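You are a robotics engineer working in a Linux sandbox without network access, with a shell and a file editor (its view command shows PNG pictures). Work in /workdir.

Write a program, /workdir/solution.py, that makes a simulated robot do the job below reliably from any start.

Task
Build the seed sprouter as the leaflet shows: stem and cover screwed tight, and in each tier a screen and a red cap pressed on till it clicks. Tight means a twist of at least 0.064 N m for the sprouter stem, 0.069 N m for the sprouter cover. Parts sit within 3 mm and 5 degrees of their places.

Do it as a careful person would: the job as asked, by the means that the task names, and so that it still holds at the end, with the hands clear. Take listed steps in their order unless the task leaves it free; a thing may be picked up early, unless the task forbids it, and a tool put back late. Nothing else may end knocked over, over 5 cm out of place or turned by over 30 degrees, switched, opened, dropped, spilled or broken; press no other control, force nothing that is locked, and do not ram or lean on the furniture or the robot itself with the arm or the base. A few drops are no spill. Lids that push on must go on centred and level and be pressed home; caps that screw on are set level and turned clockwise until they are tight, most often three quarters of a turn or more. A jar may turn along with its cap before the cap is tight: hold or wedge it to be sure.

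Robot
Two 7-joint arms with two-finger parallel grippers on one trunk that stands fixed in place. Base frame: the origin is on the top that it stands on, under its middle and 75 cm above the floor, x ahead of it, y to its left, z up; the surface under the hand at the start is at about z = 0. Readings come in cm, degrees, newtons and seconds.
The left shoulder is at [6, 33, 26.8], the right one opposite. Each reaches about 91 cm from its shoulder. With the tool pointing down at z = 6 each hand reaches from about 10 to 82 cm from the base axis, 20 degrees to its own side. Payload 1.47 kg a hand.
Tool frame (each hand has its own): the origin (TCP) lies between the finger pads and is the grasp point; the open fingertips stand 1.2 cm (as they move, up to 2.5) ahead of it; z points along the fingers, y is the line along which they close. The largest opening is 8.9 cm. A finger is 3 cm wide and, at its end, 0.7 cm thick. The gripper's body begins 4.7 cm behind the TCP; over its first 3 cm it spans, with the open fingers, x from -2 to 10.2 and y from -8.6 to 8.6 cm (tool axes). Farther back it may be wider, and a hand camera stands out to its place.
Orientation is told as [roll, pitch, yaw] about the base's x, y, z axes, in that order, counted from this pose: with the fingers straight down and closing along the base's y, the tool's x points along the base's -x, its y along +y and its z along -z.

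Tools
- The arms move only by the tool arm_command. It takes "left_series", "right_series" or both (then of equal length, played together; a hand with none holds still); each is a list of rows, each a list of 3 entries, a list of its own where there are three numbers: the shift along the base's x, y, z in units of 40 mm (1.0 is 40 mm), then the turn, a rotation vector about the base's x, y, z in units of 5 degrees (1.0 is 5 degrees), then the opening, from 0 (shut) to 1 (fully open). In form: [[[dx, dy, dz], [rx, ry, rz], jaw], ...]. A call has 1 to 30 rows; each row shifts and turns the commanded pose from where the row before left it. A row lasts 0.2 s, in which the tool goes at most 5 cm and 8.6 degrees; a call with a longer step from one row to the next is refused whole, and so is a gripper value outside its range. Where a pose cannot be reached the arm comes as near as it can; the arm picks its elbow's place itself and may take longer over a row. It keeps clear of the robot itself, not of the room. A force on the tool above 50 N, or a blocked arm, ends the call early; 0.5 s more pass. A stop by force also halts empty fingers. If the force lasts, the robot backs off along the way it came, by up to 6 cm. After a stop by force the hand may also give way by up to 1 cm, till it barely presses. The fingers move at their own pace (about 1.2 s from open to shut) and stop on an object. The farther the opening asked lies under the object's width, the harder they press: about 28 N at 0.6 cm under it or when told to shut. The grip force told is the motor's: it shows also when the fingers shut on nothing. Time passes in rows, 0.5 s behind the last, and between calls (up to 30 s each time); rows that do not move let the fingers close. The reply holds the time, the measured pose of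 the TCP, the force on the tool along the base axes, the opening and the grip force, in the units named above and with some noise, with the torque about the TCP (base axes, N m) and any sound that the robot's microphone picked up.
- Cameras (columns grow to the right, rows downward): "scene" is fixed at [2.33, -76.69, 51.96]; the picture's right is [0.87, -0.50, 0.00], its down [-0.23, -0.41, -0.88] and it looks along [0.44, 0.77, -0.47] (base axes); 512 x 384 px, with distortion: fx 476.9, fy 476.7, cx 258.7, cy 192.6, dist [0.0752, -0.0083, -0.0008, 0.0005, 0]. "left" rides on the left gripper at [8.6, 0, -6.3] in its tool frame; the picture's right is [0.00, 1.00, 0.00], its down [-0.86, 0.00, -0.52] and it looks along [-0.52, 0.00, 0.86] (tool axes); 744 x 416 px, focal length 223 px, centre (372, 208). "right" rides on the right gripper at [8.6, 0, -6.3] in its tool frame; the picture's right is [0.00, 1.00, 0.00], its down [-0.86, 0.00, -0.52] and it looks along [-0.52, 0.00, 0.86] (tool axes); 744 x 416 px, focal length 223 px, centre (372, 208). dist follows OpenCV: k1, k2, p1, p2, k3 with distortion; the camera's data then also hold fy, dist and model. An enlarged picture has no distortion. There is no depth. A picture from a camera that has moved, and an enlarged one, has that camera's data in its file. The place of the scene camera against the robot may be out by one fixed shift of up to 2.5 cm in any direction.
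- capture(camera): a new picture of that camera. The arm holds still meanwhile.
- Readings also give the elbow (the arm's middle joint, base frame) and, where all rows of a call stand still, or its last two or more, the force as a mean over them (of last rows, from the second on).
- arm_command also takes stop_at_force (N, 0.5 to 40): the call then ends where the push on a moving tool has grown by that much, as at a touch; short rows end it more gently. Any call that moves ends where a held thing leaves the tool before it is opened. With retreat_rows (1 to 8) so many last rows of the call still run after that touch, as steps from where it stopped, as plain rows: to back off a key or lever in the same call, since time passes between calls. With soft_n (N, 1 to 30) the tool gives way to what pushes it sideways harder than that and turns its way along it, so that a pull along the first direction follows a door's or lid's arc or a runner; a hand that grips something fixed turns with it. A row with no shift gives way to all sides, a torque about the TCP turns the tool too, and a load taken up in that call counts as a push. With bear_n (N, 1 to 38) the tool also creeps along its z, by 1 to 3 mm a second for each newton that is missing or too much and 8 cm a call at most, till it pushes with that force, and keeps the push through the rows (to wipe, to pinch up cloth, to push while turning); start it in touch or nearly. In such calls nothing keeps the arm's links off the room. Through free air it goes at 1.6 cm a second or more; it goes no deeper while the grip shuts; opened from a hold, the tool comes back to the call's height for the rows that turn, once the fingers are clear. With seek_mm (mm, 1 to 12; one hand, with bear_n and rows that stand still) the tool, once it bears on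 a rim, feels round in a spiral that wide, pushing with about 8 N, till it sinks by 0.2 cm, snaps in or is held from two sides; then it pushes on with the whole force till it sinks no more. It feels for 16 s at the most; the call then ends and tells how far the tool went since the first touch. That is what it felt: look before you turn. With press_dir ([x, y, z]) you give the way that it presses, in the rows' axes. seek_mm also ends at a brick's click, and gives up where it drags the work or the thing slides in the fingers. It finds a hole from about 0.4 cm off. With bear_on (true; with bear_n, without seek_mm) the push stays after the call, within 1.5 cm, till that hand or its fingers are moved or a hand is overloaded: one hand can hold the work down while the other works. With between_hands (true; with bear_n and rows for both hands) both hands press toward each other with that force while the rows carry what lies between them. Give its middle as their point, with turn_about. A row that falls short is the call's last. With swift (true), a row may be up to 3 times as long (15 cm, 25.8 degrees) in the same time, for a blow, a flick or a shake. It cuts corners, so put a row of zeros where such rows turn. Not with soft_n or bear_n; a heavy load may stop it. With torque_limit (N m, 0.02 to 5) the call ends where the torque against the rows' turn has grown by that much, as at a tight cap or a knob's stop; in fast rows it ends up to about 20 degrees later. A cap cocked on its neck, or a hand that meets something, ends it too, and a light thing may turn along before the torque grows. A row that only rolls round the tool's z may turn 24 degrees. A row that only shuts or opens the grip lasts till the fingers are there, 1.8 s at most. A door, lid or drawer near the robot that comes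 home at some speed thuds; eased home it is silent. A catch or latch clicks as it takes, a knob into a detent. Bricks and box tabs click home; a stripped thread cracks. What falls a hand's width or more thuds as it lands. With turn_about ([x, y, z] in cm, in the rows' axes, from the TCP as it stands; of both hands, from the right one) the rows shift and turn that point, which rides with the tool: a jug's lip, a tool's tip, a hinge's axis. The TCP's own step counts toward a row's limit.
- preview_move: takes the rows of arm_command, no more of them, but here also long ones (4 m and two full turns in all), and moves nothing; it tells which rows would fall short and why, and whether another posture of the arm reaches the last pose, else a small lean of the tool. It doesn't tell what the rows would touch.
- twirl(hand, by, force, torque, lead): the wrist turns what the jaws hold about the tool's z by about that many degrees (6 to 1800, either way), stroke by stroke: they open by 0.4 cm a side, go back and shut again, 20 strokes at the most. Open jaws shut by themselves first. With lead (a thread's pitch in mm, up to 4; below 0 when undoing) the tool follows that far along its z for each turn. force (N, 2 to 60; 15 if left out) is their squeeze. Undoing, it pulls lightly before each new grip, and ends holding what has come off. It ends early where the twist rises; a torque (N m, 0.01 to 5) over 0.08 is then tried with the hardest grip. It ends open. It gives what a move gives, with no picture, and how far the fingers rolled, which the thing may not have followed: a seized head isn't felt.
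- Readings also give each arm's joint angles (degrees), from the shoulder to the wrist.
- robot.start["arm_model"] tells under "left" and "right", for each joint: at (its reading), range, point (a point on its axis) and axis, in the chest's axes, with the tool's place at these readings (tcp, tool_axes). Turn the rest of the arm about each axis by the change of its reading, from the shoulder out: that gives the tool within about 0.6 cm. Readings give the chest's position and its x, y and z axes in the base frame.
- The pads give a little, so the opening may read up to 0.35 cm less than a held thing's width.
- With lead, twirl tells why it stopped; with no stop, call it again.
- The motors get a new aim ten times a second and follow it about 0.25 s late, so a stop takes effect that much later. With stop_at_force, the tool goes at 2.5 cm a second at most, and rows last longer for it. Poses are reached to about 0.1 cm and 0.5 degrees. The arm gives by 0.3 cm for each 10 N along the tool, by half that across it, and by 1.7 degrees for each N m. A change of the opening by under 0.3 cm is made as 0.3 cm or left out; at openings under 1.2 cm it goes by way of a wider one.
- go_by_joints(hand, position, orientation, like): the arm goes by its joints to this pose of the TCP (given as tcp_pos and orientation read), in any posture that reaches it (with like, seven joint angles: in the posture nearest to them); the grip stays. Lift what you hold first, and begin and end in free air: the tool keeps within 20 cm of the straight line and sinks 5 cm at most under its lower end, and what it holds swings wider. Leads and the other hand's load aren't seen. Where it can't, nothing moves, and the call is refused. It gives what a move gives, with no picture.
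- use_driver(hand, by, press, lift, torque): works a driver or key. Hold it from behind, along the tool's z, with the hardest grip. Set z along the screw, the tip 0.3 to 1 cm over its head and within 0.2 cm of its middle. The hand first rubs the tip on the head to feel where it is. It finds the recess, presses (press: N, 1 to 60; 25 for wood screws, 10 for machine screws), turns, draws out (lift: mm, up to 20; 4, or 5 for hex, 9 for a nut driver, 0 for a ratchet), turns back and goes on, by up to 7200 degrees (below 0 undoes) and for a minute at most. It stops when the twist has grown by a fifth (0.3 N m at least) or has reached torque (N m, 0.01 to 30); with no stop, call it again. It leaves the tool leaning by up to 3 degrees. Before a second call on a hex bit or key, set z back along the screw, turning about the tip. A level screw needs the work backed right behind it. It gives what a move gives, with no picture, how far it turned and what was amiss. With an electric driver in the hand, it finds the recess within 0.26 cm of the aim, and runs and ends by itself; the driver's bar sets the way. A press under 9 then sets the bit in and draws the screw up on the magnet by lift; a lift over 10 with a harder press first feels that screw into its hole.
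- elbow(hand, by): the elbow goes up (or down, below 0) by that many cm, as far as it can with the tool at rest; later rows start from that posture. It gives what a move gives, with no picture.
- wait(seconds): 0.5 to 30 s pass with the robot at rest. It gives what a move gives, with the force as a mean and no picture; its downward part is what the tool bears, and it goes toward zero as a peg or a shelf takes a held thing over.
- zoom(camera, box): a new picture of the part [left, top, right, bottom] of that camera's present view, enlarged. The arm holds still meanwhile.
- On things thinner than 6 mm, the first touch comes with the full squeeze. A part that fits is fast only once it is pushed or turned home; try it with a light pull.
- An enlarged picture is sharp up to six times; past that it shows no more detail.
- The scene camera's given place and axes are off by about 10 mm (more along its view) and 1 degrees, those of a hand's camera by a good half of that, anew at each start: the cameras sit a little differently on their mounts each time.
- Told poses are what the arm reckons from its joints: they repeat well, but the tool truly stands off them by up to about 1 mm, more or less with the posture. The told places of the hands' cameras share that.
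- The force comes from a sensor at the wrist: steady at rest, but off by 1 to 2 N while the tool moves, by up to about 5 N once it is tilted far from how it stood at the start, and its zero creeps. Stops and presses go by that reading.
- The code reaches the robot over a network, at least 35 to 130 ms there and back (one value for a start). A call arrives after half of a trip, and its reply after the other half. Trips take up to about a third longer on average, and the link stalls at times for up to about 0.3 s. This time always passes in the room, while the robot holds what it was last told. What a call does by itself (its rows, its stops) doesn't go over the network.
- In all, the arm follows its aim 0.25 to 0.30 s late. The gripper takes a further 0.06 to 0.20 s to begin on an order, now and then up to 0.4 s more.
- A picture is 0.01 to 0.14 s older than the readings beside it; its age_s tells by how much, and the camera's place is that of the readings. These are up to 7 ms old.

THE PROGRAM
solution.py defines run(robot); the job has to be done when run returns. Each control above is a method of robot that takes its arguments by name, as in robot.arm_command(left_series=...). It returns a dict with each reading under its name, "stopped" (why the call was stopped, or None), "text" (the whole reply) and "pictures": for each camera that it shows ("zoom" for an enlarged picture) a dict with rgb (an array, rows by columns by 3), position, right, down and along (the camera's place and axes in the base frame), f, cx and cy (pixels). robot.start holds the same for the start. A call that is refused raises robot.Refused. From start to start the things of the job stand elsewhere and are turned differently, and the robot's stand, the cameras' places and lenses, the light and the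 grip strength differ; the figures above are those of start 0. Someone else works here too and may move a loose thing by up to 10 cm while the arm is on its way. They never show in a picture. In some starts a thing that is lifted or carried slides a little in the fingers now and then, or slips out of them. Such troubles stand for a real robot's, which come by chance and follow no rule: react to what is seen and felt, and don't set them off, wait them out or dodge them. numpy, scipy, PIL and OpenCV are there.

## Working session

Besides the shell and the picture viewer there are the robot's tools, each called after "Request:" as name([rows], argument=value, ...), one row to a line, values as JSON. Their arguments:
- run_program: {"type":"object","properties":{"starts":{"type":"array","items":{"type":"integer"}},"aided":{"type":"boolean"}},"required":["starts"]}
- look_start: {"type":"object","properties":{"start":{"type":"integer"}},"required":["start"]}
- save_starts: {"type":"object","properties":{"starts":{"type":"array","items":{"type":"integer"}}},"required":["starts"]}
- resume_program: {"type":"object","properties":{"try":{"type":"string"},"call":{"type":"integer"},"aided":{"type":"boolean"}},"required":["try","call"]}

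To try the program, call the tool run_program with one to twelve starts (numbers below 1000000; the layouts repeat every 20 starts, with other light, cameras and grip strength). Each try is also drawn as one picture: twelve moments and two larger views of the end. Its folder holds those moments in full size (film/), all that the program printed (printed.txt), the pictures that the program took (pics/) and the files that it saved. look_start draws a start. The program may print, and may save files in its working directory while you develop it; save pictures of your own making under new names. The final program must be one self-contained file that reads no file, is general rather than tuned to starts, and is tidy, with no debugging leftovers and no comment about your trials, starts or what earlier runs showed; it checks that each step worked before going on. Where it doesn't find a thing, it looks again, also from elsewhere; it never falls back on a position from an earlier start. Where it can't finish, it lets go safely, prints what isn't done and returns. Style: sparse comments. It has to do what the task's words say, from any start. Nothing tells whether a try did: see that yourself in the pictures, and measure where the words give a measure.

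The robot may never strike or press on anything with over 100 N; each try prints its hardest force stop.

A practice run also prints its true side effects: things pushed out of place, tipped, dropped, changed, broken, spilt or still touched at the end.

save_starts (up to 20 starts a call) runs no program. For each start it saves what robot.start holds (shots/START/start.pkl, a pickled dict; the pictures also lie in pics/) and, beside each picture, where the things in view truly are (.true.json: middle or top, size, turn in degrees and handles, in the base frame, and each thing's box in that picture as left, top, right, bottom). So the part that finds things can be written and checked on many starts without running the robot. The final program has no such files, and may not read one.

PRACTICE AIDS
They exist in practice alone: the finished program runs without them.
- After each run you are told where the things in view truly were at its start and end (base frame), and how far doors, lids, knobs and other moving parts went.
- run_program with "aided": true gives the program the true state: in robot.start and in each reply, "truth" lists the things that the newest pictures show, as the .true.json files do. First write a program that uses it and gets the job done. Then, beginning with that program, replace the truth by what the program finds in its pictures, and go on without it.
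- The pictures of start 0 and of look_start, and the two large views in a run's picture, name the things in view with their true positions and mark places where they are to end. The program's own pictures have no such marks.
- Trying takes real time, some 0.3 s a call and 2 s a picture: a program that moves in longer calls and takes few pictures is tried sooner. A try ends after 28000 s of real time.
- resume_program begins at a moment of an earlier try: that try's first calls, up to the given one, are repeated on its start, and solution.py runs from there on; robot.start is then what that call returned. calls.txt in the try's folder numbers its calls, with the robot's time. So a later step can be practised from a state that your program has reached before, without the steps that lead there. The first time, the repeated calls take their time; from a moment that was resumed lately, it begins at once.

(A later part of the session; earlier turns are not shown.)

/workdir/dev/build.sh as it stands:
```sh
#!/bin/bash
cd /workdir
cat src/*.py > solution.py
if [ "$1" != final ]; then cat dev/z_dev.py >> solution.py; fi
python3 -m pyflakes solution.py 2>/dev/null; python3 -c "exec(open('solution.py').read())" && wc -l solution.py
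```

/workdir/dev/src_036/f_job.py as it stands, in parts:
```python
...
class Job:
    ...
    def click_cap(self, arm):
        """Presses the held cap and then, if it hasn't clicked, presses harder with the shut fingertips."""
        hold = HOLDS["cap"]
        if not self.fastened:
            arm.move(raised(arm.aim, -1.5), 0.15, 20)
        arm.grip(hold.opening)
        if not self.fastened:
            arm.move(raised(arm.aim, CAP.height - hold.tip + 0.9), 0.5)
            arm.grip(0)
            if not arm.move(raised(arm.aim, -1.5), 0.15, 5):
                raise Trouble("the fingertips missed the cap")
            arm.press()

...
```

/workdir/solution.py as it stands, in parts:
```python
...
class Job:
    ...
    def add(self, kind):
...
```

```bash
cd /workdir && cat src/c_find.py
```

```text
SHAPES = {"base": BASE, "stem": STEM, "tier": TIER, "screen": SCREEN, "cap": CAP, "cover": COVER}
DISCS = ["base", "tier", "screen", "cover"]
BOARD_TOP, BOARD_TRIM = 0.9, 1.05
SPIGOT_RADIUS, SPIGOT_TOP = 3.6, 1.6
ON_CHAMFER = 135
CELL = 0.125
AREA = np.stack(np.meshgrid(np.arange(8, 66, CELL), np.arange(-44, 44, CELL), [0.0], indexing="ij"), -1)[:, :, 0]


def redness(rgb):
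    r, g, b = np.moveaxis(rgb, -1, 0)
    return (r - g - np.abs(g - b)) / (r + 20)


def greenness(rgb):
    return (rgb[..., 1] - rgb[..., ::2].max(-1)) / (rgb[..., 1] + 20)


def whiteness(rgb):
    return rgb.min(-1) / 255


def top_view(view, z):
    """The work area at one height, seen from straight above, and where it shows."""
    shown = view.shows(AREA[::4, ::4] + z * UP, 0.2).astype(np.uint8)
    shown = cv2.resize(cv2.erode(shown, np.ones((3, 3))), AREA.shape[1::-1], interpolation=cv2.INTER_NEAREST)
    return view.colours(AREA + z * UP), shown > 0


def peaks(score, floor, count):
    top = (score >= cv2.dilate(score, np.ones((17, 17)))) & (score > floor)
    return AREA[top][np.argsort(-score[top])[:count]]


class Board:
    """The blue board's rectangle, and the zone behind it where the leaflet leans."""

    def __init__(self, views):
        blue, shown = 0, 1e-3
        for view in views:
            rgb, seen = top_view(view, BOARD_TOP)
            blue = blue + seen * (rgb[..., 2] > 0.85 * rgb[..., :2].max(-1)) * (rgb[..., 0] < rgb[..., 1])
            shown = shown + seen
        blue = blue / shown
        rows = self.longest(blue.mean(1) > 0.3 * blue.mean(1).max())
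        columns = self.longest(blue[rows[0]:rows[1] + 1].mean(0) > 0.1)
        self.low = AREA[rows[0], columns[0], :2] - BOARD_TRIM
        self.high = AREA[rows[1], columns[1], :2] + BOARD_TRIM

    @staticmethod
    def longest(flags):
        ends = np.flatnonzero(np.diff(np.r_[0, flags, 0])).reshape(-1, 2)
        return ends[np.diff(ends).argmax()] - [0, 1] if len(ends) else (0, 0)

    def outside(self, points):
        return np.maximum(self.low - points[..., :2], points[..., :2] - self.high).max(-1)

    def level(self, point):
        return BOARD_TOP * (self.outside(point) < 0)

    def before_leaflet(self, points):
        ahead = (self.high[0] + 2.5 - points[..., 0]) * 0.92 + 0.39 * points[..., 2]
        return np.maximum(np.maximum(ahead, np.abs(points[..., 1]) - 27), points[..., 2] - 28)

    def resting(self, point, radius):
        """Poses that a disc may lie in here: flat, or tipped over the board's near or far edge."""
        poses = [frame(point * [1, 1, 0] + self.level(point) * UP)]
        for over, way in ((self.low[0] - point[0], -1), (point[0] - self.high[0], 1)):
            if -0.7 < over < radius:
                angle = np.arctan2(BOARD_TOP, radius + over)
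                poses.append(frame([point[0], point[1], radius * np.sin(angle)], spin([0, way * np.degrees(angle), 0])))
        return poses


def on_table(spot, board):
    return board.before_leaflet(spot) > 0.5 and 11 < spot[0] < 65 and abs(spot[1]) < 42


def ring_scores(view, z, radii):
    """How well a circular edge of each radius fits round each spot of the work area."""
    rgb, shown = top_view(view, z)
    gx, gy = (cv2.Sobel(rgb, cv2.CV_32F, *order) / 8 for order in ((0, 1), (1, 0)))
    power = (gx ** 2 + gy ** 2).sum(-1)
    damp = shown / (power + 4 * np.median(power) + 0.1)
    cosine, sine = (gx ** 2 - gy ** 2).sum(-1) * damp, 2 * (gx * gy).sum(-1) * damp
    offsets = np.arange(-7, 7.01, CELL)
    plane = offsets[:, None] + 1j * offsets
    for radius in radii:
        ring = np.exp(-0.5 * ((np.abs(plane) - radius) / 0.13) ** 2)
        ring = ring / ring.sum() * np.exp(2j * np.angle(plane))
        yield (cv2.filter2D(cosine.astype(np.float32), -1, ring.real, borderType=cv2.BORDER_CONSTANT)
               + cv2.filter2D(sine.astype(np.float32), -1, ring.imag, borderType=cv2.BORDER_CONSTANT))


def looks_like(view, kind, pose):
    """Whether the colours at this pose are those of the kind of part."""
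    def colours(r, z):
        points = apply(pose, circle(r, z))
        return view.colours(points)[view.shows(points)]

    plate, outer = colours(3.8, 0.4), colours(5.7, 3.0)
    if len(plate) < 10:
        return False
    green = np.mean(greenness(plate) > 0.08)
    if kind == "screen":
        return green > 0.6
    if kind == "base":
        return len(outer) > 8 and np.mean((outer[:, 0] > outer[:, 2]) & (whiteness(outer) > 0.4)) > 0.45
    knob = colours(0.6, 3.1)
    knob = len(knob) > 0 and np.median(greenness(knob)) > 0.08
    return green < 0.3 and knob == (kind == "cover")


def best_fit(views, shape, guesses, spread):
    return max((fit(views, shape, guess, spread) for guess in guesses), key=lambda found: found[1])


def find_discs(view, board):
    screen, cover, floor = ring_scores(view, 0.9, (4.98, 5.6, 5.35))
    base, rim = ring_scores(view, 3.7, (6.5, 5.37))
    scores = {"base": base, "screen": screen, "cover": cover,
              "tier": (rim + cv2.dilate(floor, np.ones((5, 5)))) / 2}
    for kind, score in scores.items():
        for spot in peaks(score, 0.12, 6):
            guesses = board.resting(spot, SHAPES[kind].radius)
            if on_table(spot, board) and looks_like(view, kind, guesses[0]):
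                pose, match = best_fit([view], SHAPES[kind], guesses, freedom((0.35, 0.35, 0.3), (1.5, 1.5, 0)))
                yield kind, pose, match


def lying(middle, direction, shape, angle=90):
    """The pose of a rod that is tipped by this angle, with its upper end toward this bearing."""
    return frame(middle, spin(UP * direction) @ spin([0, angle, 0])) @ frame(-UP * shape.height / 2)


def is_lying(pose):
    return 30 < lean(pose) < 150


def middle_of(pose, shape):
    return apply(pose, UP * shape.height / 2)


def red_spots(view, z):
    """Middles of red patches of about a cap's size, taken to lie at this height. Glare may make them pale."""
    found = []
    for floor in (0.33, 0.18):
        mask = cv2.morphologyEx((redness(view.smooth) > floor).astype(np.uint8), cv2.MORPH_CLOSE, np.ones((3, 3)))
        _, _, stats, middles = cv2.connectedComponentsWithStats(mask)
        for area, pixel in zip(stats[1:, cv2.CC_STAT_AREA], middles[1:]):
            scale = view.scale(view.on_level(pixel, z))
            if 1.2 < area / scale ** 2 < 6.5 and all(norm(pixel - other) > scale for other in found):
                found.append(pixel)
    return found


def find_caps(view, board):
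    for pixel in red_spots(view, 1.2):
        spot = view.on_level(pixel, 0.8 + board.level(view.on_level(pixel, 1.2)))
        if on_table(spot, board) and view.shows(spot + circle(1.2, 0)).all():
            yield "cap", lying(spot, 0, CAP), float(redness(view.colours(spot + circle(0.4, 0))).mean())


def bar_score(white, direction, length):
    """How much whiter a bar of the stem's width is than the ground on either side of it."""
    offsets = np.arange(-5, 5.01, CELL)
    plane = (offsets[:, None] + 1j * offsets) * np.exp(-1j * np.radians(direction))
    means = []
    for side in (0, -1.3, 1.3):
        strip = ((np.abs(plane.real) < length / 2) & (np.abs(plane.imag - side) < 0.3)).astype(np.float32)
        means.append(cv2.filter2D(white, -1, strip / strip.sum()))
    return means[0] - np.maximum(means[1], means[2])


def find_standing_stem(views, board):
    spots = AREA[::2, ::2]
    scores = []
    for view in views:
        across = np.cross(unit((spots - view.eye[:3, 3]) * [1, 1, 0]), UP)
        score = 0
        for z in np.arange(1.5, 9.6, 1.0):
            middle, left, right = (whiteness(view.colours(spots + z * UP + s * across)) for s in (0, -1.15, 1.15))
            score = score + np.clip(middle - np.maximum(left, right), -0.1, 0.15) / 9
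        scores.append(np.where(view.shows(spots) & view.shows(spots + 10 * UP), score, 1))
    score = np.min(scores, axis=0) * ((np.array(scores) < 1).sum(0) > 1) * (board.before_leaflet(spots) > 1)
    score = cv2.GaussianBlur(cv2.resize(score.astype(np.float32), AREA.shape[1::-1]), (0, 0), 1)
    for spot in peaks(score, 0.02, 4):
        guess = frame(spot + board.level(spot) * UP)
        fits = [fit([view], STEM, guess, freedom((0.25, 0.25, 0.1), (0.3, 0.3, 0)))
                for view in views if view.shows(np.array([spot, spot + 10 * UP])).all()]
        if fits:
            yield "stem", max(fits, key=lambda found: found[1])[0], np.mean([match for _, match in fits])


def find_lying_stem(view, board):
    rgb, shown = top_view(view, 1.3)
    directions = np.arange(0, 180, 7.5)
    scores = np.array([bar_score(whiteness(rgb), direction, 8.5) for direction in directions])
    for spot in peaks(scores.max(0) * shown * (board.before_leaflet(AREA) > 0), 0.06, 3):
        row, column = np.round((spot - AREA[0, 0])[:2] / CELL).astype(int)
        direction = directions[scores[:, row, column].argmax()]
        guesses = [lying(spot + 0.6 * heading(way) + (board.level(spot) + 0.7) * UP, way, STEM)
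                   for way in (direction, direction + 180)]
        yield ("stem",) + best_fit([view], STEM, guesses, freedom((0.5, 0.5, 0.3), (2, 2, 3)))


def behind_stack(view, point, base, height):
    sight = np.linspace(point, view.eye[:3, 3], 80) - base[:3, 3]
    return np.any((norm(sight[:, :2], axis=1) < 5) & (sight[:, 2] < height))


def find_stack(views, shape, known, others):
    """Where the stack stands: where it stood, unless its shape fits clearly better at another of these poses."""
    def rating(base):
        matches = [fit([view], shape, base, freedom((0.3, 0.3, 0.1), (0.3, 0.3, 0)))[1]
                   for view in views if view.shows(apply(base, circle(4, 3))).mean() > 0.9]
        return np.mean(matches or 0) + 0.05 * (base is known)

    others = [base for base in others if apart(base, known) > 0.7][:3]
    return max([known] + others, key=rating) if others else known


def find_parts(views, board, base, stack):
    """The base with the stack's shape on it, and the loose parts by kind, the surest first."""
    parts = {kind: [] for kind in SHAPES}

    def collect(found, floor, gap, rivals):
        for kind, pose, match in sorted(found, key=lambda item: -item[2]):
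            if match > floor and all(apart(pose, other) > gap for rival in rivals for other in parts[rival]):
                parts[kind].append(pose)

    discs = [found for view in views for found in find_discs(view, board)]
    collect([found for found in discs if found[0] == "base"], 0.33, 1, ["base"])
    base = find_stack(views, stack, base, [board.resting(pose[:3, 3], 0)[0] for pose in parts["base"]])
    parts["base"] = [base]
    collect([found for found in discs if found[0] != "base"], 0.33, 5, DISCS)
    collect([found for view in views for found in find_caps(view, board)
             if not behind_stack(view, middle_of(found[1], CAP), base, stack.height)], 0, 1.2, ["cap"])
    if stack.height < STEM.height:
        collect(find_standing_stem(views, board), 0.55, 5, DISCS + ["stem"])
        if not parts["stem"]:
            collect([found for view in views for found in find_lying_stem(view, board)], 0.5, 2, ["stem"])
    del parts["base"]
    return base, {kind: [pose for pose in poses if apart(pose, base) > 6.5 or is_lying(pose)]
                  for kind, poses in parts.items()}


def spigot_score(view, tops):
    """High where a small white ring with a dark bore lies."""
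    bore, ring = (view.colours(tops[:, None] + circle(r, 0, 12)).mean(-1) for r in (0.09, 0.27))
    return (np.sort(ring, 1)[:, :8].mean(1) - bore.mean(1)) / (ring.mean(1) + 30) * view.shows(tops)


def hole_score(view, middles):
    """High where a round gap lies in the green plate, which glare may bleach."""
    inner, rim, outer = (view.colours(middles[:, None] + circle(r, 0)) for r in (0.42, 0.52, 0.64))
    greener = np.clip(greenness(outer) - greenness(inner), -0.1, 0.4).mean(1)
    edge = np.maximum(norm(outer - inner, axis=-1), norm(outer + inner - 2 * rim, axis=-1))
    contrast = np.percentile(edge / (norm(outer + inner, axis=-1) / 2 + 30), 40, axis=1)
    return (greener + contrast) * (np.median(greenness(inner), axis=1) < 0.15) * view.shows(middles)


def find_mark(view, kind, pose, within=180, floor=0.05):
    """Turns a tier's or screen's pose so that its x points to the spigot or hole. None if unseen."""
    angles = np.arange(-within, within, 0.5)
    ring = SPIGOT_RADIUS * np.array([heading(angle) for angle in angles])
    scorer, z = (spigot_score, SPIGOT_TOP) if kind == "tier" else (hole_score, 0.3)
    score = scorer(view, apply(pose, ring + z * UP))
    best = angles[score.argmax()]
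    off = wrap(angles - best)
    if score.max() < score[np.abs(off) > 15].max(initial=0) + floor:
        return None
    weight = np.maximum(score - 0.6 * score.max(), 0) * (np.abs(off) < 8)
    return turned(pose, best + np.average(off, weights=weight))


def locate_cap(views, near, reach=2.5):
    """The pose of a cap that two views show within reach of this point, at about its height, or None."""
    rays = [[(view.eye[:3, 3], view.on_level(pixel, near[2])) for pixel in red_spots(view, near[2])] for view in views]
    middles = [crossing(first, second) for first in rays[0] for second in rays[1]]
    middles = [middle for middle, miss in middles
               if miss < 0.6 and norm((middle - near)[:2]) < reach and -1.5 < middle[2] - near[2] < 3]
    if not middles:
        return None
    middle = min(middles, key=lambda middle: norm(middle - near))
    spread = freedom((0.08, 0.08, 0.15), (0, 0, 9))
    fits = [fit(views, CAP, lying(middle, direction, CAP), spread) for direction in range(0, 360, 30)]
    fits += [fit(views, CAP, lying(middle - lower * UP, 0, CAP, angle), freedom((0.08, 0.08, 0.15), (1, 1, 0)))
             for angle in (0, 180) for lower in (0, 0.7)]
    if max(match for _, match in fits) < 0.6:
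        fits += [fit(views, CAP, lying(middle, direction, CAP, ON_CHAMFER), spread) for direction in range(0, 360, 30)]
    pose, match = max(fits, key=lambda found: found[1])
    return pose if match > 0.35 else None
```

```bash
cd /workdir && sed -i 's/if not arm.move(raised(arm.aim, -1.5), 0.15, 5):/if not arm.move(raised(arm.aim, -2.0), 0.15, 5):/' src/f_job.py && grep -n "arm.aim, -2.0" src/f_job.py && awk 'length>120' src/*.py && dev/build.sh final && cp -r src dev/src_037 && tail -5 solution.py && grep -n "truth\|open(" solution.py; grep -n "#" solution.py
```

```text
469:            if not arm.move(raised(arm.aim, -2.0), 0.15, 5):
1542 solution.py
        print("The sprouter is built.")
    except Trouble as trouble:
        done = len(job.bench.stack) if job.bench else 0
        print(f"Stopped: {trouble}. Not fitted: {', '.join(SEQUENCE[done:])}.")
    job.leave()
1086:    # Looking
1213:    # Handling
1348:    # Building
1362:            # Rubbing on the spigot would turn the stack, so the cap is lifted between touches.
```

```bash
cd /workdir && python3 - <<'E'
import ast,re
s=open('solution.py').read()
t=ast.parse(s)
names=set()
for n in ast.walk(t):
    if isinstance(n,(ast.FunctionDef,ast.ClassDef)): names.add(n.name)
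for n in t.body:
    if isinstance(n,ast.Assign):
        for x in ast.walk(n):
            if isinstance(x,ast.Name) and isinstance(x.ctx,ast.Store): names.add(x.id)
for nm in sorted(names):
    c=len(re.findall(r'\b'+nm+r'\b',s))
    if c<2: print('unused',nm)
# unused args / locals
for f in ast.walk(t):
    if isinstance(f,ast.FunctionDef):
        loads={x.id for x in ast.walk(f) if isinstance(x,ast.Name) and isinstance(x.ctx,ast.Load)}
        stores={x.id for x in ast.walk(f) if isinstance(x,ast.Name) and isinstance(x.ctx,ast.Store)}|{a.arg for a in f.args.args}
        u=[x for x in stores-loads if x not in('_','self')]
        if u: print(f.name,u)
attrs=set(re.findall(r'self\.(\w+)',s))
for a in attrs:
    if len(re.findall(r'\.'+a+r'\b',s))<2: print('attr',a)
E
```

```text
unused run
attr take_hold
attr lower
attr calibrate
attr pick
attr hand_over
attr insert
attr fetch
attr screw_tight
attr total
attr click_cap
attr install
attr in_hand
attr sight_spigot
attr choose_grasp
```

Request:
run_program(starts=[114,115,116,117,118,119,100,101,102,103])

```text
start 114: the program ran to its end; ended at 1114 s after 521 calls; force stops 0; side effects: none; picture: runs/037_start114/film.png
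truly, at the start (base frame, cm): sprouter tier middle [47.5, 15.5, 2.4], turned -90.0 degrees; seed screen middle [47.5, -15.0, 2.0], turned -90.0 degrees; sprouter tier middle [47.5, 30.0, 2.4], turned -90.0 degrees; seed screen middle [45.9, -32.0, 2.0], turned -3.0 degrees; sprouter tier middle [32.0, 31.9, 2.4], turned 51.0 degrees; seed screen middle [26.2, -29.0, 2.0], turned 65.0 degrees; sprouter stem middle [49.5, 0.0, 6.0], turned -90.0 degrees; siphon cap middle [21.4, -10.9, 0.8], turned 77.0 degrees; siphon cap middle [21.1, -1.6, 0.8], turned -94.0 degrees; siphon cap middle [38.7, -20.1, 1.7], turned 117.0 degrees; sprouter cover middle [32.5, 15.5, 2.5], turned -90.0 degrees; sprouter base middle [35.0, 0.0, 3.0], turned -90.0 degrees; sprouter work board middle [40.0, 0.0, 1.1], turned -90.0 degrees; sprouter leaflet middle [67.3, -4.2, 13.3], turned -89.0 degrees; orange t-shirt middle [73.6, 29.3, 3.2], its own corners (two of the hem, then the upper outer ends) [[75.0, 21.1, 0.2], [73.2, 27.9, 0.2], [83.9, 33.9, 0.1], [66.1, 23.6, 0.1]], the middle of its top edge [76.1, 37.0, 0.6], 19% lying open
truly, at the end (base frame, cm): sprouter tier middle [35.3, -0.2, 5.4], turned -89.0 degrees; seed screen middle [35.4, -0.2, 5.3], turned -88.0 degrees; sprouter tier middle [35.4, -0.2, 11.4], turned -89.0 degrees; seed screen middle [35.4, -0.2, 11.3], turned -89.0 degrees; sprouter tier middle [35.4, -0.2, 8.4], turned -89.0 degrees; seed screen middle [35.4, -0.2, 8.3], turned -89.0 degrees; sprouter stem middle [35.3, -0.2, 9.0], turned -132.0 degrees; siphon cap middle [31.8, -0.2, 8.5], turned -21.0 degrees; siphon cap middle [31.7, -0.3, 5.5], turned -1.0 degrees; siphon cap middle [31.8, -0.2, 11.5], turned -10.0 degrees; sprouter cover middle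 [35.3, -0.2, 14.5], turned -51.0 degrees
The sprouter is built.

start 115: the program ran to its end; ended at 1242 s after 559 calls; force stops 0; side effects: none; picture: runs/037_start115/film.png
truly, at the start (base frame, cm): sprouter tier middle [45.7, 15.2, 2.4], turned -96.0 degrees; seed screen middle [50.5, -16.0, 2.0], turned 0.0 degrees; sprouter tier middle [44.0, 31.2, 2.4], turned 147.0 degrees; seed screen middle [44.2, -28.1, 2.0], turned 3.0 degrees; sprouter tier middle [28.9, 32.3, 2.4], turned -88.0 degrees; seed screen middle [26.2, -31.7, 2.0], turned -84.0 degrees; sprouter stem middle [49.5, 0.0, 6.0], turned -90.0 degrees; siphon cap middle [25.1, -1.6, 1.7], turned 164.0 degrees; siphon cap middle [29.5, -23.8, 1.7], turned 32.0 degrees; siphon cap middle [54.7, -23.6, 1.7], turned -29.0 degrees; sprouter cover middle [25.2, 16.8, 2.5], turned -126.0 degrees; sprouter leaflet middle [67.6, -4.3, 13.3], turned -90.0 degrees; sprouter base middle [35.0, 0.0, 3.0], turned -90.0 degrees; sprouter work board middle [40.0, 0.0, 1.1], turned -90.0 degrees
truly, at the end (base frame, cm): sprouter tier middle [35.2, -0.2, 5.4], turned -89.0 degrees; seed screen middle [35.2, -0.2, 5.3], turned -89.0 degrees; sprouter tier middle [35.2, -0.2, 8.4], turned -87.0 degrees; seed screen middle [35.3, -0.3, 8.3], turned -87.0 degrees; sprouter tier middle [35.2, -0.2, 11.4], turned -90.0 degrees; seed screen middle [35.2, -0.3, 11.3], turned -89.0 degrees; sprouter stem middle [35.2, -0.2, 9.0], turned -128.0 degrees; siphon cap middle [31.6, -0.3, 5.5], turned -26.0 degrees; siphon cap middle [31.6, -0.4, 8.5], turned -9.0 degrees; siphon cap middle [31.6, -0.2, 11.5], turned -13.0 degrees; sprouter cover middle [35.2, -0.2, 14.5], turned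 -93.0 degrees
Looking again: stopped in row 4 (right hand): the held thing left the tool; the commanded pose is now the measured one.
The sprouter is built.

start 116: the program ran to its end; ended at 1494 s after 678 calls; force stops 0; side effects: none; picture: runs/037_start116/film.png
truly, at the start (base frame, cm): sprouter tier middle [44.3, 17.9, 2.4], turned 88.0 degrees; seed screen middle [47.5, -15.0, 2.0], turned -90.0 degrees; sprouter tier middle [55.3, 34.4, 2.4], turned -63.0 degrees; seed screen middle [50.9, -26.8, 2.0], turned 82.0 degrees; sprouter tier middle [28.9, 32.5, 2.4], turned 8.0 degrees; seed screen middle [16.8, -23.2, 1.1], turned -179.0 degrees; sprouter stem middle [49.5, 0.0, 6.0], turned -90.0 degrees; siphon cap middle [21.6, -12.1, 0.8], turned -65.0 degrees; siphon cap middle [31.0, -24.9, 1.7], turned 176.0 degrees; siphon cap middle [46.3, -1.4, 1.7], turned 133.0 degrees; sprouter cover middle [29.5, 14.1, 2.5], turned -90.0 degrees; sprouter work board middle [40.0, 0.0, 1.1], turned -90.0 degrees; sprouter base middle [35.0, 0.0, 3.0], turned -90.0 degrees; sprouter leaflet middle [67.5, -4.0, 13.3], turned -90.0 degrees
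truly, at the end (base frame, cm): sprouter tier middle [35.4, -0.2, 5.4], turned -88.0 degrees; seed screen middle [35.5, -0.3, 5.3], turned -89.0 degrees; sprouter tier middle [35.4, -0.2, 11.4], turned -89.0 degrees; seed screen middle [35.4, -0.2, 11.3], turned -89.0 degrees; sprouter tier middle [35.4, -0.2, 8.4], turned -90.0 degrees; seed screen middle [35.5, -0.2, 8.3], turned -90.0 degrees; sprouter stem middle [35.3, -0.2, 9.0], turned -132.0 degrees; siphon cap middle [31.8, -0.2, 8.5], turned -14.0 degrees; siphon cap middle [31.8, -0.3, 11.5], turned 26.0 degrees; siphon cap middle [31.8, -0.3, 5.5], turned -13.0 degrees; sprouter cover middle [35.3, -0.2, 14.5], turned -50.0 degrees
Looking again: stopped in row 5 (left hand): the held thing left the tool; the commanded pose is now the measured one.
Looking again: the screen does not go into its place.
Looking again: stopped in row 5 (left hand): the held thing left the tool; the commanded pose is now the measured one.
The sprouter is built.

start 117: the program ran to its end; ended at 365 s after 157 calls; force stops 0; side effects: none; picture: runs/037_start117/film.png
truly, at the start (base frame, cm): sprouter tier middle [49.2, 15.4, 2.4], turned -168.0 degrees; seed screen middle [49.8, -9.9, 2.0], turned 94.0 degrees; sprouter tier middle [54.3, 32.9, 2.4], turned 177.0 degrees; seed screen middle [48.1, -31.5, 2.0], turned 134.0 degrees; sprouter tier middle [34.3, 32.1, 2.4], turned 163.0 degrees; seed screen middle [21.2, -2.8, 1.6], turned -76.0 degrees; sprouter stem middle [49.5, 0.0, 6.0], turned -90.0 degrees; siphon cap middle [32.3, -22.5, 1.7], turned 129.0 degrees; siphon cap middle [21.5, -22.2, 0.8], turned 142.0 degrees; siphon cap middle [41.4, -10.6, 1.7], turned 130.0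 degrees; sprouter cover middle [20.6, 16.4, 2.1], turned -173.0 degrees; sprouter base middle [35.0, 0.0, 3.0], turned -90.0 degrees; sprouter work board middle [40.0, 0.0, 1.1], turned -90.0 degrees; sprouter leaflet middle [67.5, -4.0, 13.3], turned -90.0 degrees; orange t-shirt middle [73.6, 29.3, 3.2], its own corners (two of the hem, then the upper outer ends) [[75.0, 21.1, 0.2], [73.2, 27.9, 0.2], [83.9, 33.9, 0.1], [66.1, 23.6, 0.1]], the middle of its top edge [76.1, 37.0, 0.6], 19% lying open
truly, at the end (base frame, cm): sprouter tier middle [49.2, 15.4, 2.4], turned -168.0 degrees; seed screen middle [49.8, -9.9, 2.0], turned 94.0 degrees; sprouter tier middle [54.4, 32.9, 2.4], turned 177.0 degrees; seed screen middle [48.1, -31.5, 2.0], turned 134.0 degrees; sprouter tier middle [34.3, 32.1, 2.4], turned 163.0 degrees; seed screen middle [21.2, -2.8, 1.6], turned -76.0 degrees; sprouter stem middle [42.7, 0.5, 3.8], turned 17.0 degrees; siphon cap middle [32.3, -22.4, 1.7], turned 129.0 degrees; siphon cap middle [21.5, -22.2, 0.8], turned 142.0 degrees; siphon cap middle [41.3, -10.5, 1.7], turned 130.0 degrees; sprouter cover middle [20.6, 16.4, 2.1], turned -173.0 degrees
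Looking again: the fingers did not close on the stem.
Looking again: the stem is not where it was expected.
Looking again: no way to grasp the stem was found.
Looking again: no way to grasp the stem was found.
Looking again: no way to grasp the stem was found.
Looking again: no way to grasp the stem was found.
Looking again: the stem is not where it was expected.
Stopped: the stem could not be fitted. Not fitted: stem, tier, screen, cap, tier, screen, cap, tier, screen, cap, cover.

start 118: the program ran to its end; ended at 1215 s after 543 calls; force stops 0; side effects: none; picture: runs/037_start118/film.png
truly, at the start (base frame, cm): sprouter tier middle [47.5, 15.5, 2.4], turned -90.0 degrees; seed screen middle [47.5, -15.0, 2.0], turned -90.0 degrees; sprouter tier middle [52.0, 34.0, 2.4], turned 141.0 degrees; seed screen middle [47.5, -28.5, 2.0], turned -90.0 degrees; sprouter tier middle [35.5, 33.7, 2.4], turned -105.0 degrees; seed screen middle [33.0, -28.5, 2.0], turned -90.0 degrees; sprouter stem middle [49.5, 0.0, 6.0], turned -90.0 degrees; siphon cap middle [23.6, -29.9, 0.8], turned 109.0 degrees; siphon cap middle [26.4, -14.9, 1.7], turned 150.0 degrees; siphon cap middle [39.8, -11.2, 1.7], turned -152.0 degrees; sprouter cover middle [19.8, 6.7, 2.0], turned 3.0 degrees; sprouter leaflet middle [67.5, -4.0, 13.3], turned -90.0 degrees; sprouter work board middle [40.0, 0.0, 1.1], turned -90.0 degrees; sprouter base middle [35.0, 0.0, 3.0], turned -90.0 degrees
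truly, at the end (base frame, cm): sprouter tier middle [35.3, -0.1, 5.4], turned -89.0 degrees; seed screen middle [35.3, 0.0, 5.3], turned -89.0 degrees; sprouter tier middle [35.4, -0.1, 11.4], turned -88.0 degrees; seed screen middle [35.4, -0.1, 11.3], turned -88.0 degrees; sprouter tier middle [35.4, -0.1, 8.4], turned -91.0 degrees; seed screen middle [35.4, 0.0, 8.3], turned -91.0 degrees; sprouter stem middle [35.3, -0.1, 9.0], turned -131.0 degrees; siphon cap middle [31.8, -0.2, 11.5], turned 12.0 degrees; siphon cap middle [31.8, 0.0, 8.5], turned 10.0 degrees; siphon cap middle [31.7, -0.1, 5.5], turned -8.0 degrees; sprouter cover middle [35.3, -0.1, 14.5], turned -51.0 degrees
Looking again: the screen is not where it was expected.
The sprouter is built.

start 119: the program ran to its end; ended at 1125 s after 520 calls; force stops 0; side effects: none; picture: runs/037_start119/film.png
truly, at the start (base frame, cm): sprouter tier middle [47.5, 15.5, 2.4], turned -90.0 degrees; seed screen middle [48.8, -7.8, 2.0], turned 91.0 degrees; sprouter tier middle [47.5, 30.0, 2.4], turned -90.0 degrees; seed screen middle [44.8, -31.3, 2.0], turned 92.0 degrees; sprouter tier middle [25.8, 28.2, 2.4], turned -176.0 degrees; seed screen middle [33.0, -28.5, 2.0], turned -90.0 degrees; sprouter stem middle [49.5, 0.0, 6.0], turned -90.0 degrees; siphon cap middle [32.5, -14.9, 1.7], turned -107.0 degrees; siphon cap middle [21.7, -23.6, 0.8], turned -17.0 degrees; siphon cap middle [36.9, -9.1, 1.7], turned 124.0 degrees; sprouter cover middle [32.5, 15.5, 2.5], turned -90.0 degrees; sprouter leaflet middle [68.5, -4.1, 13.3], turned -93.0 degrees; sprouter base middle [35.0, 0.0, 3.0], turned -90.0 degrees; sprouter work board middle [40.0, 0.0, 1.1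], turned -90.0 degrees; orange t-shirt middle [73.6, 29.3, 3.2], its own corners (two of the hem, then the upper outer ends) [[75.0, 21.1, 0.2], [73.2, 27.9, 0.2], [83.9, 33.9, 0.1], [66.1, 23.6, 0.1]], the middle of its top edge [76.1, 37.0, 0.6], 19% lying open
truly, at the end (base frame, cm): sprouter tier middle [35.3, -0.1, 5.4], turned -89.0 degrees; seed screen middle [35.3, -0.1, 5.3], turned -89.0 degrees; sprouter tier middle [35.3, -0.1, 11.4], turned -91.0 degrees; seed screen middle [35.3, -0.2, 11.3], turned -90.0 degrees; sprouter tier middle [35.3, -0.1, 8.4], turned -90.0 degrees; seed screen middle [35.3, -0.1, 8.3], turned -90.0 degrees; sprouter stem middle [35.3, -0.1, 9.0], turned -132.0 degrees; siphon cap middle [31.7, -0.1, 8.5], turned 10.0 degrees; siphon cap middle [31.7, -0.1, 11.5], turned 153.0 degrees; siphon cap middle [31.7, -0.2, 5.5], turned -7.0 degrees; sprouter cover middle [35.3, -0.1, 14.5], turned -55.0 degrees
Looking again: the cap is not where it was expected.
The sprouter is built.

start 100: the program ran to its end; ended at 1219 s after 564 calls; force stops 0; side effects: none; picture: runs/037_start100/film.png
truly, at the start (base frame, cm): sprouter tier middle [47.5, 15.5, 2.4], turned -90.0 degrees; seed screen middle [42.0, -14.3, 2.0], turned -178.0 degrees; sprouter tier middle [51.2, 33.5, 2.4], turned 82.0 degrees; seed screen middle [48.5, -29.8, 2.0], turned -18.0 degrees; sprouter tier middle [27.8, 29.9, 2.4], turned -98.0 degrees; seed screen middle [21.5, -18.8, 1.6], turned 94.0 degrees; sprouter stem middle [49.5, 0.0, 6.0], turned -90.0 degrees; siphon cap middle [22.4, -30.2, 0.8], turned -172.0 degrees; siphon cap middle [23.9, -10.0, 0.8], turned 88.0 degrees; siphon cap middle [50.3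, -7.7, 1.7], turned -175.0 degrees; sprouter cover middle [32.5, 15.5, 2.5], turned -90.0 degrees; sprouter base middle [35.0, 0.0, 3.0], turned -90.0 degrees; sprouter work board middle [40.0, 0.0, 1.1], turned -90.0 degrees; sprouter leaflet middle [68.9, -4.2, 13.3], turned -93.0 degrees; orange t-shirt middle [73.6, 29.3, 3.2], its own corners (two of the hem, then the upper outer ends) [[75.0, 21.1, 0.2], [73.2, 27.9, 0.2], [83.9, 33.9, 0.1], [66.1, 23.6, 0.1]], the middle of its top edge [76.1, 37.0, 0.6], 19% lying open
truly, at the end (base frame, cm): sprouter tier middle [35.3, -0.4, 5.4], turned -89.0 degrees; seed screen middle [35.3, -0.4, 5.3], turned -89.0 degrees; sprouter tier middle [35.3, -0.4, 11.4], turned -88.0 degrees; seed screen middle [35.3, -0.4, 11.3], turned -88.0 degrees; sprouter tier middle [35.3, -0.4, 8.4], turned -90.0 degrees; seed screen middle [35.3, -0.4, 8.3], turned -90.0 degrees; sprouter stem middle [35.2, -0.4, 9.0], turned -49.0 degrees; siphon cap middle [31.7, -0.6, 11.5], turned -151.0 degrees; siphon cap middle [31.7, -0.5, 5.5], turned 30.0 degrees; siphon cap middle [31.7, -0.4, 8.5], turned 6.0 degrees; sprouter cover middle [35.2, -0.4, 14.5], turned -72.0 degrees
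Looking again: the screen is not where it was expected.
The sprouter is built.

start 101: the program ran to its end; ended at 758 s after 372 calls; force stops 0; side effects: none; picture: runs/037_start101/film.png
truly, at the start (base frame, cm): sprouter tier middle [49.6, 11.3, 2.4], turned 109.0 degrees; seed screen middle [49.9, -15.4, 2.0], turned -172.0 degrees; sprouter tier middle [54.5, 26.4, 2.4], turned -99.0 degrees; seed screen middle [47.5, -28.5, 2.0], turned -90.0 degrees; sprouter tier middle [28.0, 29.9, 2.4], turned 124.0 degrees; seed screen middle [33.2, -18.5, 2.0], turned -135.0 degrees; sprouter stem middle [49.5, 0.0, 6.0], turned -90.0 degrees; siphon cap middle [22.2, -23.7, 0.8], turned 96.0 degrees; siphon cap middle [20.9, -2.8, 0.8], turned -172.0 degrees; siphon cap middle [57.7, -28.8, 0.8], turned 44.0 degrees; sprouter cover middle [32.5, 15.5, 2.5], turned -90.0 degrees; sprouter base middle [35.0, 0.0, 3.0], turned -90.0 degrees; sprouter work board middle [40.0, 0.0, 1.1], turned -90.0 degrees; sprouter leaflet middle [67.5, -4.0, 13.3], turned -90.0 degrees
truly, at the end (base frame, cm): sprouter tier middle [35.2, 0.0, 5.4], turned -88.0 degrees; seed screen middle [49.9, -15.4, 2.0], turned -172.0 degrees; sprouter tier middle [54.5, 26.4, 2.4], turned -99.0 degrees; seed screen middle [47.5, -28.5, 2.0], turned -90.0 degrees; sprouter tier middle [28.0, 29.9, 2.4], turned 124.0 degrees; seed screen middle [35.2, 0.0, 5.3], turned -88.0 degrees; sprouter stem middle [35.2, 0.0, 9.0], turned -132.0 degrees; siphon cap middle [22.2, -23.7, 0.8], turned 96.0 degrees; siphon cap middle [57.0, -2.6, 0.8], turned 70.0 degrees; siphon cap middle [57.7, -28.8, 0.8], turned 44.0 degrees; sprouter cover middle [32.5, 15.5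, 2.5], turned -90.0 degrees
Looking again: stopped in row 5 (left hand): the held thing left the tool; the commanded pose is now the measured one.
Looking again: the fingers did not close on the cap.
Looking again: the fingers did not close on the cap.
Looking again: the fingers did not close on the cap.
Looking again: the fingers did not close on the cap.
Looking again: the fingers did not close on the cap.
Looking again: the fingers did not close on the cap.
Stopped: the cap could not be fitted. Not fitted: cap, tier, screen, cap, tier, screen, cap, cover.

start 102: the program ran to its end; ended at 1157 s after 538 calls; force stops 0; side effects: none; picture: runs/037_start102/film.png
truly, at the start (base frame, cm): sprouter tier middle [41.5, 15.5, 2.4], turned -139.0 degrees; seed screen middle [45.6, -16.0, 2.0], turned -108.0 degrees; sprouter tier middle [47.0, 32.3, 2.4], turned 93.0 degrees; seed screen middle [47.5, -28.5, 2.0], turned -90.0 degrees; sprouter tier middle [33.0, 30.0, 2.4], turned -90.0 degrees; seed screen middle [25.3, -17.4, 2.0], turned 52.0 degrees; sprouter stem middle [49.5, 0.0, 6.0], turned -90.0 degrees; siphon cap middle [23.6, 1.7, 0.8], turned 50.0 degrees; siphon cap middle [50.8, -6.8, 1.7], turned -153.0 degrees; sprouter cover middle [22.1, 15.6, 2.2], turned -88.0 degrees; sprouter leaflet middle [67.5, -4.0, 13.3], turned -90.0 degrees; sprouter base middle [35.0, 0.0, 3.0], turned -90.0 degrees; sprouter work board middle [40.0, 0.0, 1.1], turned -90.0 degrees; orange t-shirt middle [73.6, 29.3, 3.2], its own corners (two of the hem, then the upper outer ends) [[75.0, 21.1, 0.2], [73.2, 27.9, 0.2], [83.9, 33.9, 0.1], [66.1, 23.6, 0.1]], the middle of its top edge [76.1, 37.0, 0.6], 19% lying open
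truly, at the end (base frame, cm): sprouter tier middle [35.2, 0.0, 5.4], turned -92.0 degrees; seed screen middle [35.3, 0.0, 5.3], turned -93.0 degrees; sprouter tier middle [35.3, -0.1, 11.4], turned -88.0 degrees; seed screen middle [35.3, -0.1, 11.3], turned -87.0 degrees; sprouter tier middle [35.2, -0.1, 8.4], turned -92.0 degrees; seed screen middle [35.3, 0.0, 8.3], turned -91.0 degrees; sprouter stem middle [35.2, -0.1, 9.0], turned -131.0 degrees; siphon cap middle [31.7, -0.3, 11.5], turned 25.0 degrees; siphon cap middle [31.6, 0.1, 5.5], turned 12.0 degrees; siphon cap middle [31.7, 0.1, 8.5], turned 12.0 degrees; sprouter cover middle [35.2, -0.1, 14.5], turned -72.0 degrees
The sprouter is built.

start 103: the program ran to its end; ended at 1443 s after 638 calls; force stops 0; side effects: none; picture: runs/037_start103/film.png
truly, at the start (base frame, cm): sprouter tier middle [49.0, 8.7, 2.4], turned 98.0 degrees; seed screen middle [49.6, -10.4, 2.0], turned 71.0 degrees; sprouter tier middle [47.7, 32.3, 2.4], turned -170.0 degrees; seed screen middle [49.5, -28.9, 2.0], turned -131.0 degrees; seed screen middle [33.0, -28.5, 2.0], turned -90.0 degrees; sprouter stem middle [49.5, 0.0, 6.0], turned -90.0 degrees; siphon cap middle [30.3, -18.9, 1.7], turned 124.0 degrees; siphon cap middle [21.9, -11.7, 0.8], turned -49.0 degrees; siphon cap middle [39.6, -9.4, 1.7], turned 134.0 degrees; sprouter cover middle [32.5, 15.5, 2.5], turned -90.0 degrees; sprouter leaflet middle [67.5, -4.0, 13.3], turned -90.0 degrees; sprouter work board middle [40.0, 0.0, 1.1], turned -90.0 degrees; sprouter base middle [35.0, 0.0, 3.0], turned -90.0 degrees; orange t-shirt middle [73.6, 29.3, 3.2], its own corners (two of the hem, then the upper outer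 ends) [[75.0, 21.1, 0.2], [73.2, 27.9, 0.2], [83.9, 33.9, 0.1], [66.1, 23.6, 0.1]], the middle of its top edge [76.1, 37.0, 0.6], 19% lying open
truly, at the end (base frame, cm): sprouter tier middle [35.2, -0.2, 5.4], turned -89.0 degrees; seed screen middle [35.2, -0.2, 5.3], turned -88.0 degrees; sprouter tier middle [35.1, -0.1, 11.4], turned -90.0 degrees; seed screen middle [35.2, -0.2, 11.3], turned -90.0 degrees; sprouter tier middle [35.2, -0.2, 8.4], turned -91.0 degrees; seed screen middle [35.3, -0.1, 8.3], turned -90.0 degrees; sprouter stem middle [35.2, -0.1, 9.0], turned -131.0 degrees; siphon cap middle [31.5, -0.1, 11.5], turned -12.0 degrees; siphon cap middle [31.6, -0.1, 8.5], turned -1.0 degrees; siphon cap middle [31.6, -0.2, 5.5], turned -6.0 degrees; sprouter cover middle [35.2, -0.1, 14.5], turned -89.0 degrees
Looking again: the screen does not go into its place.
Looking again: stopped in row 5 (right hand): the held thing left the tool; the commanded pose is now the measured one.
The sprouter is built.
```

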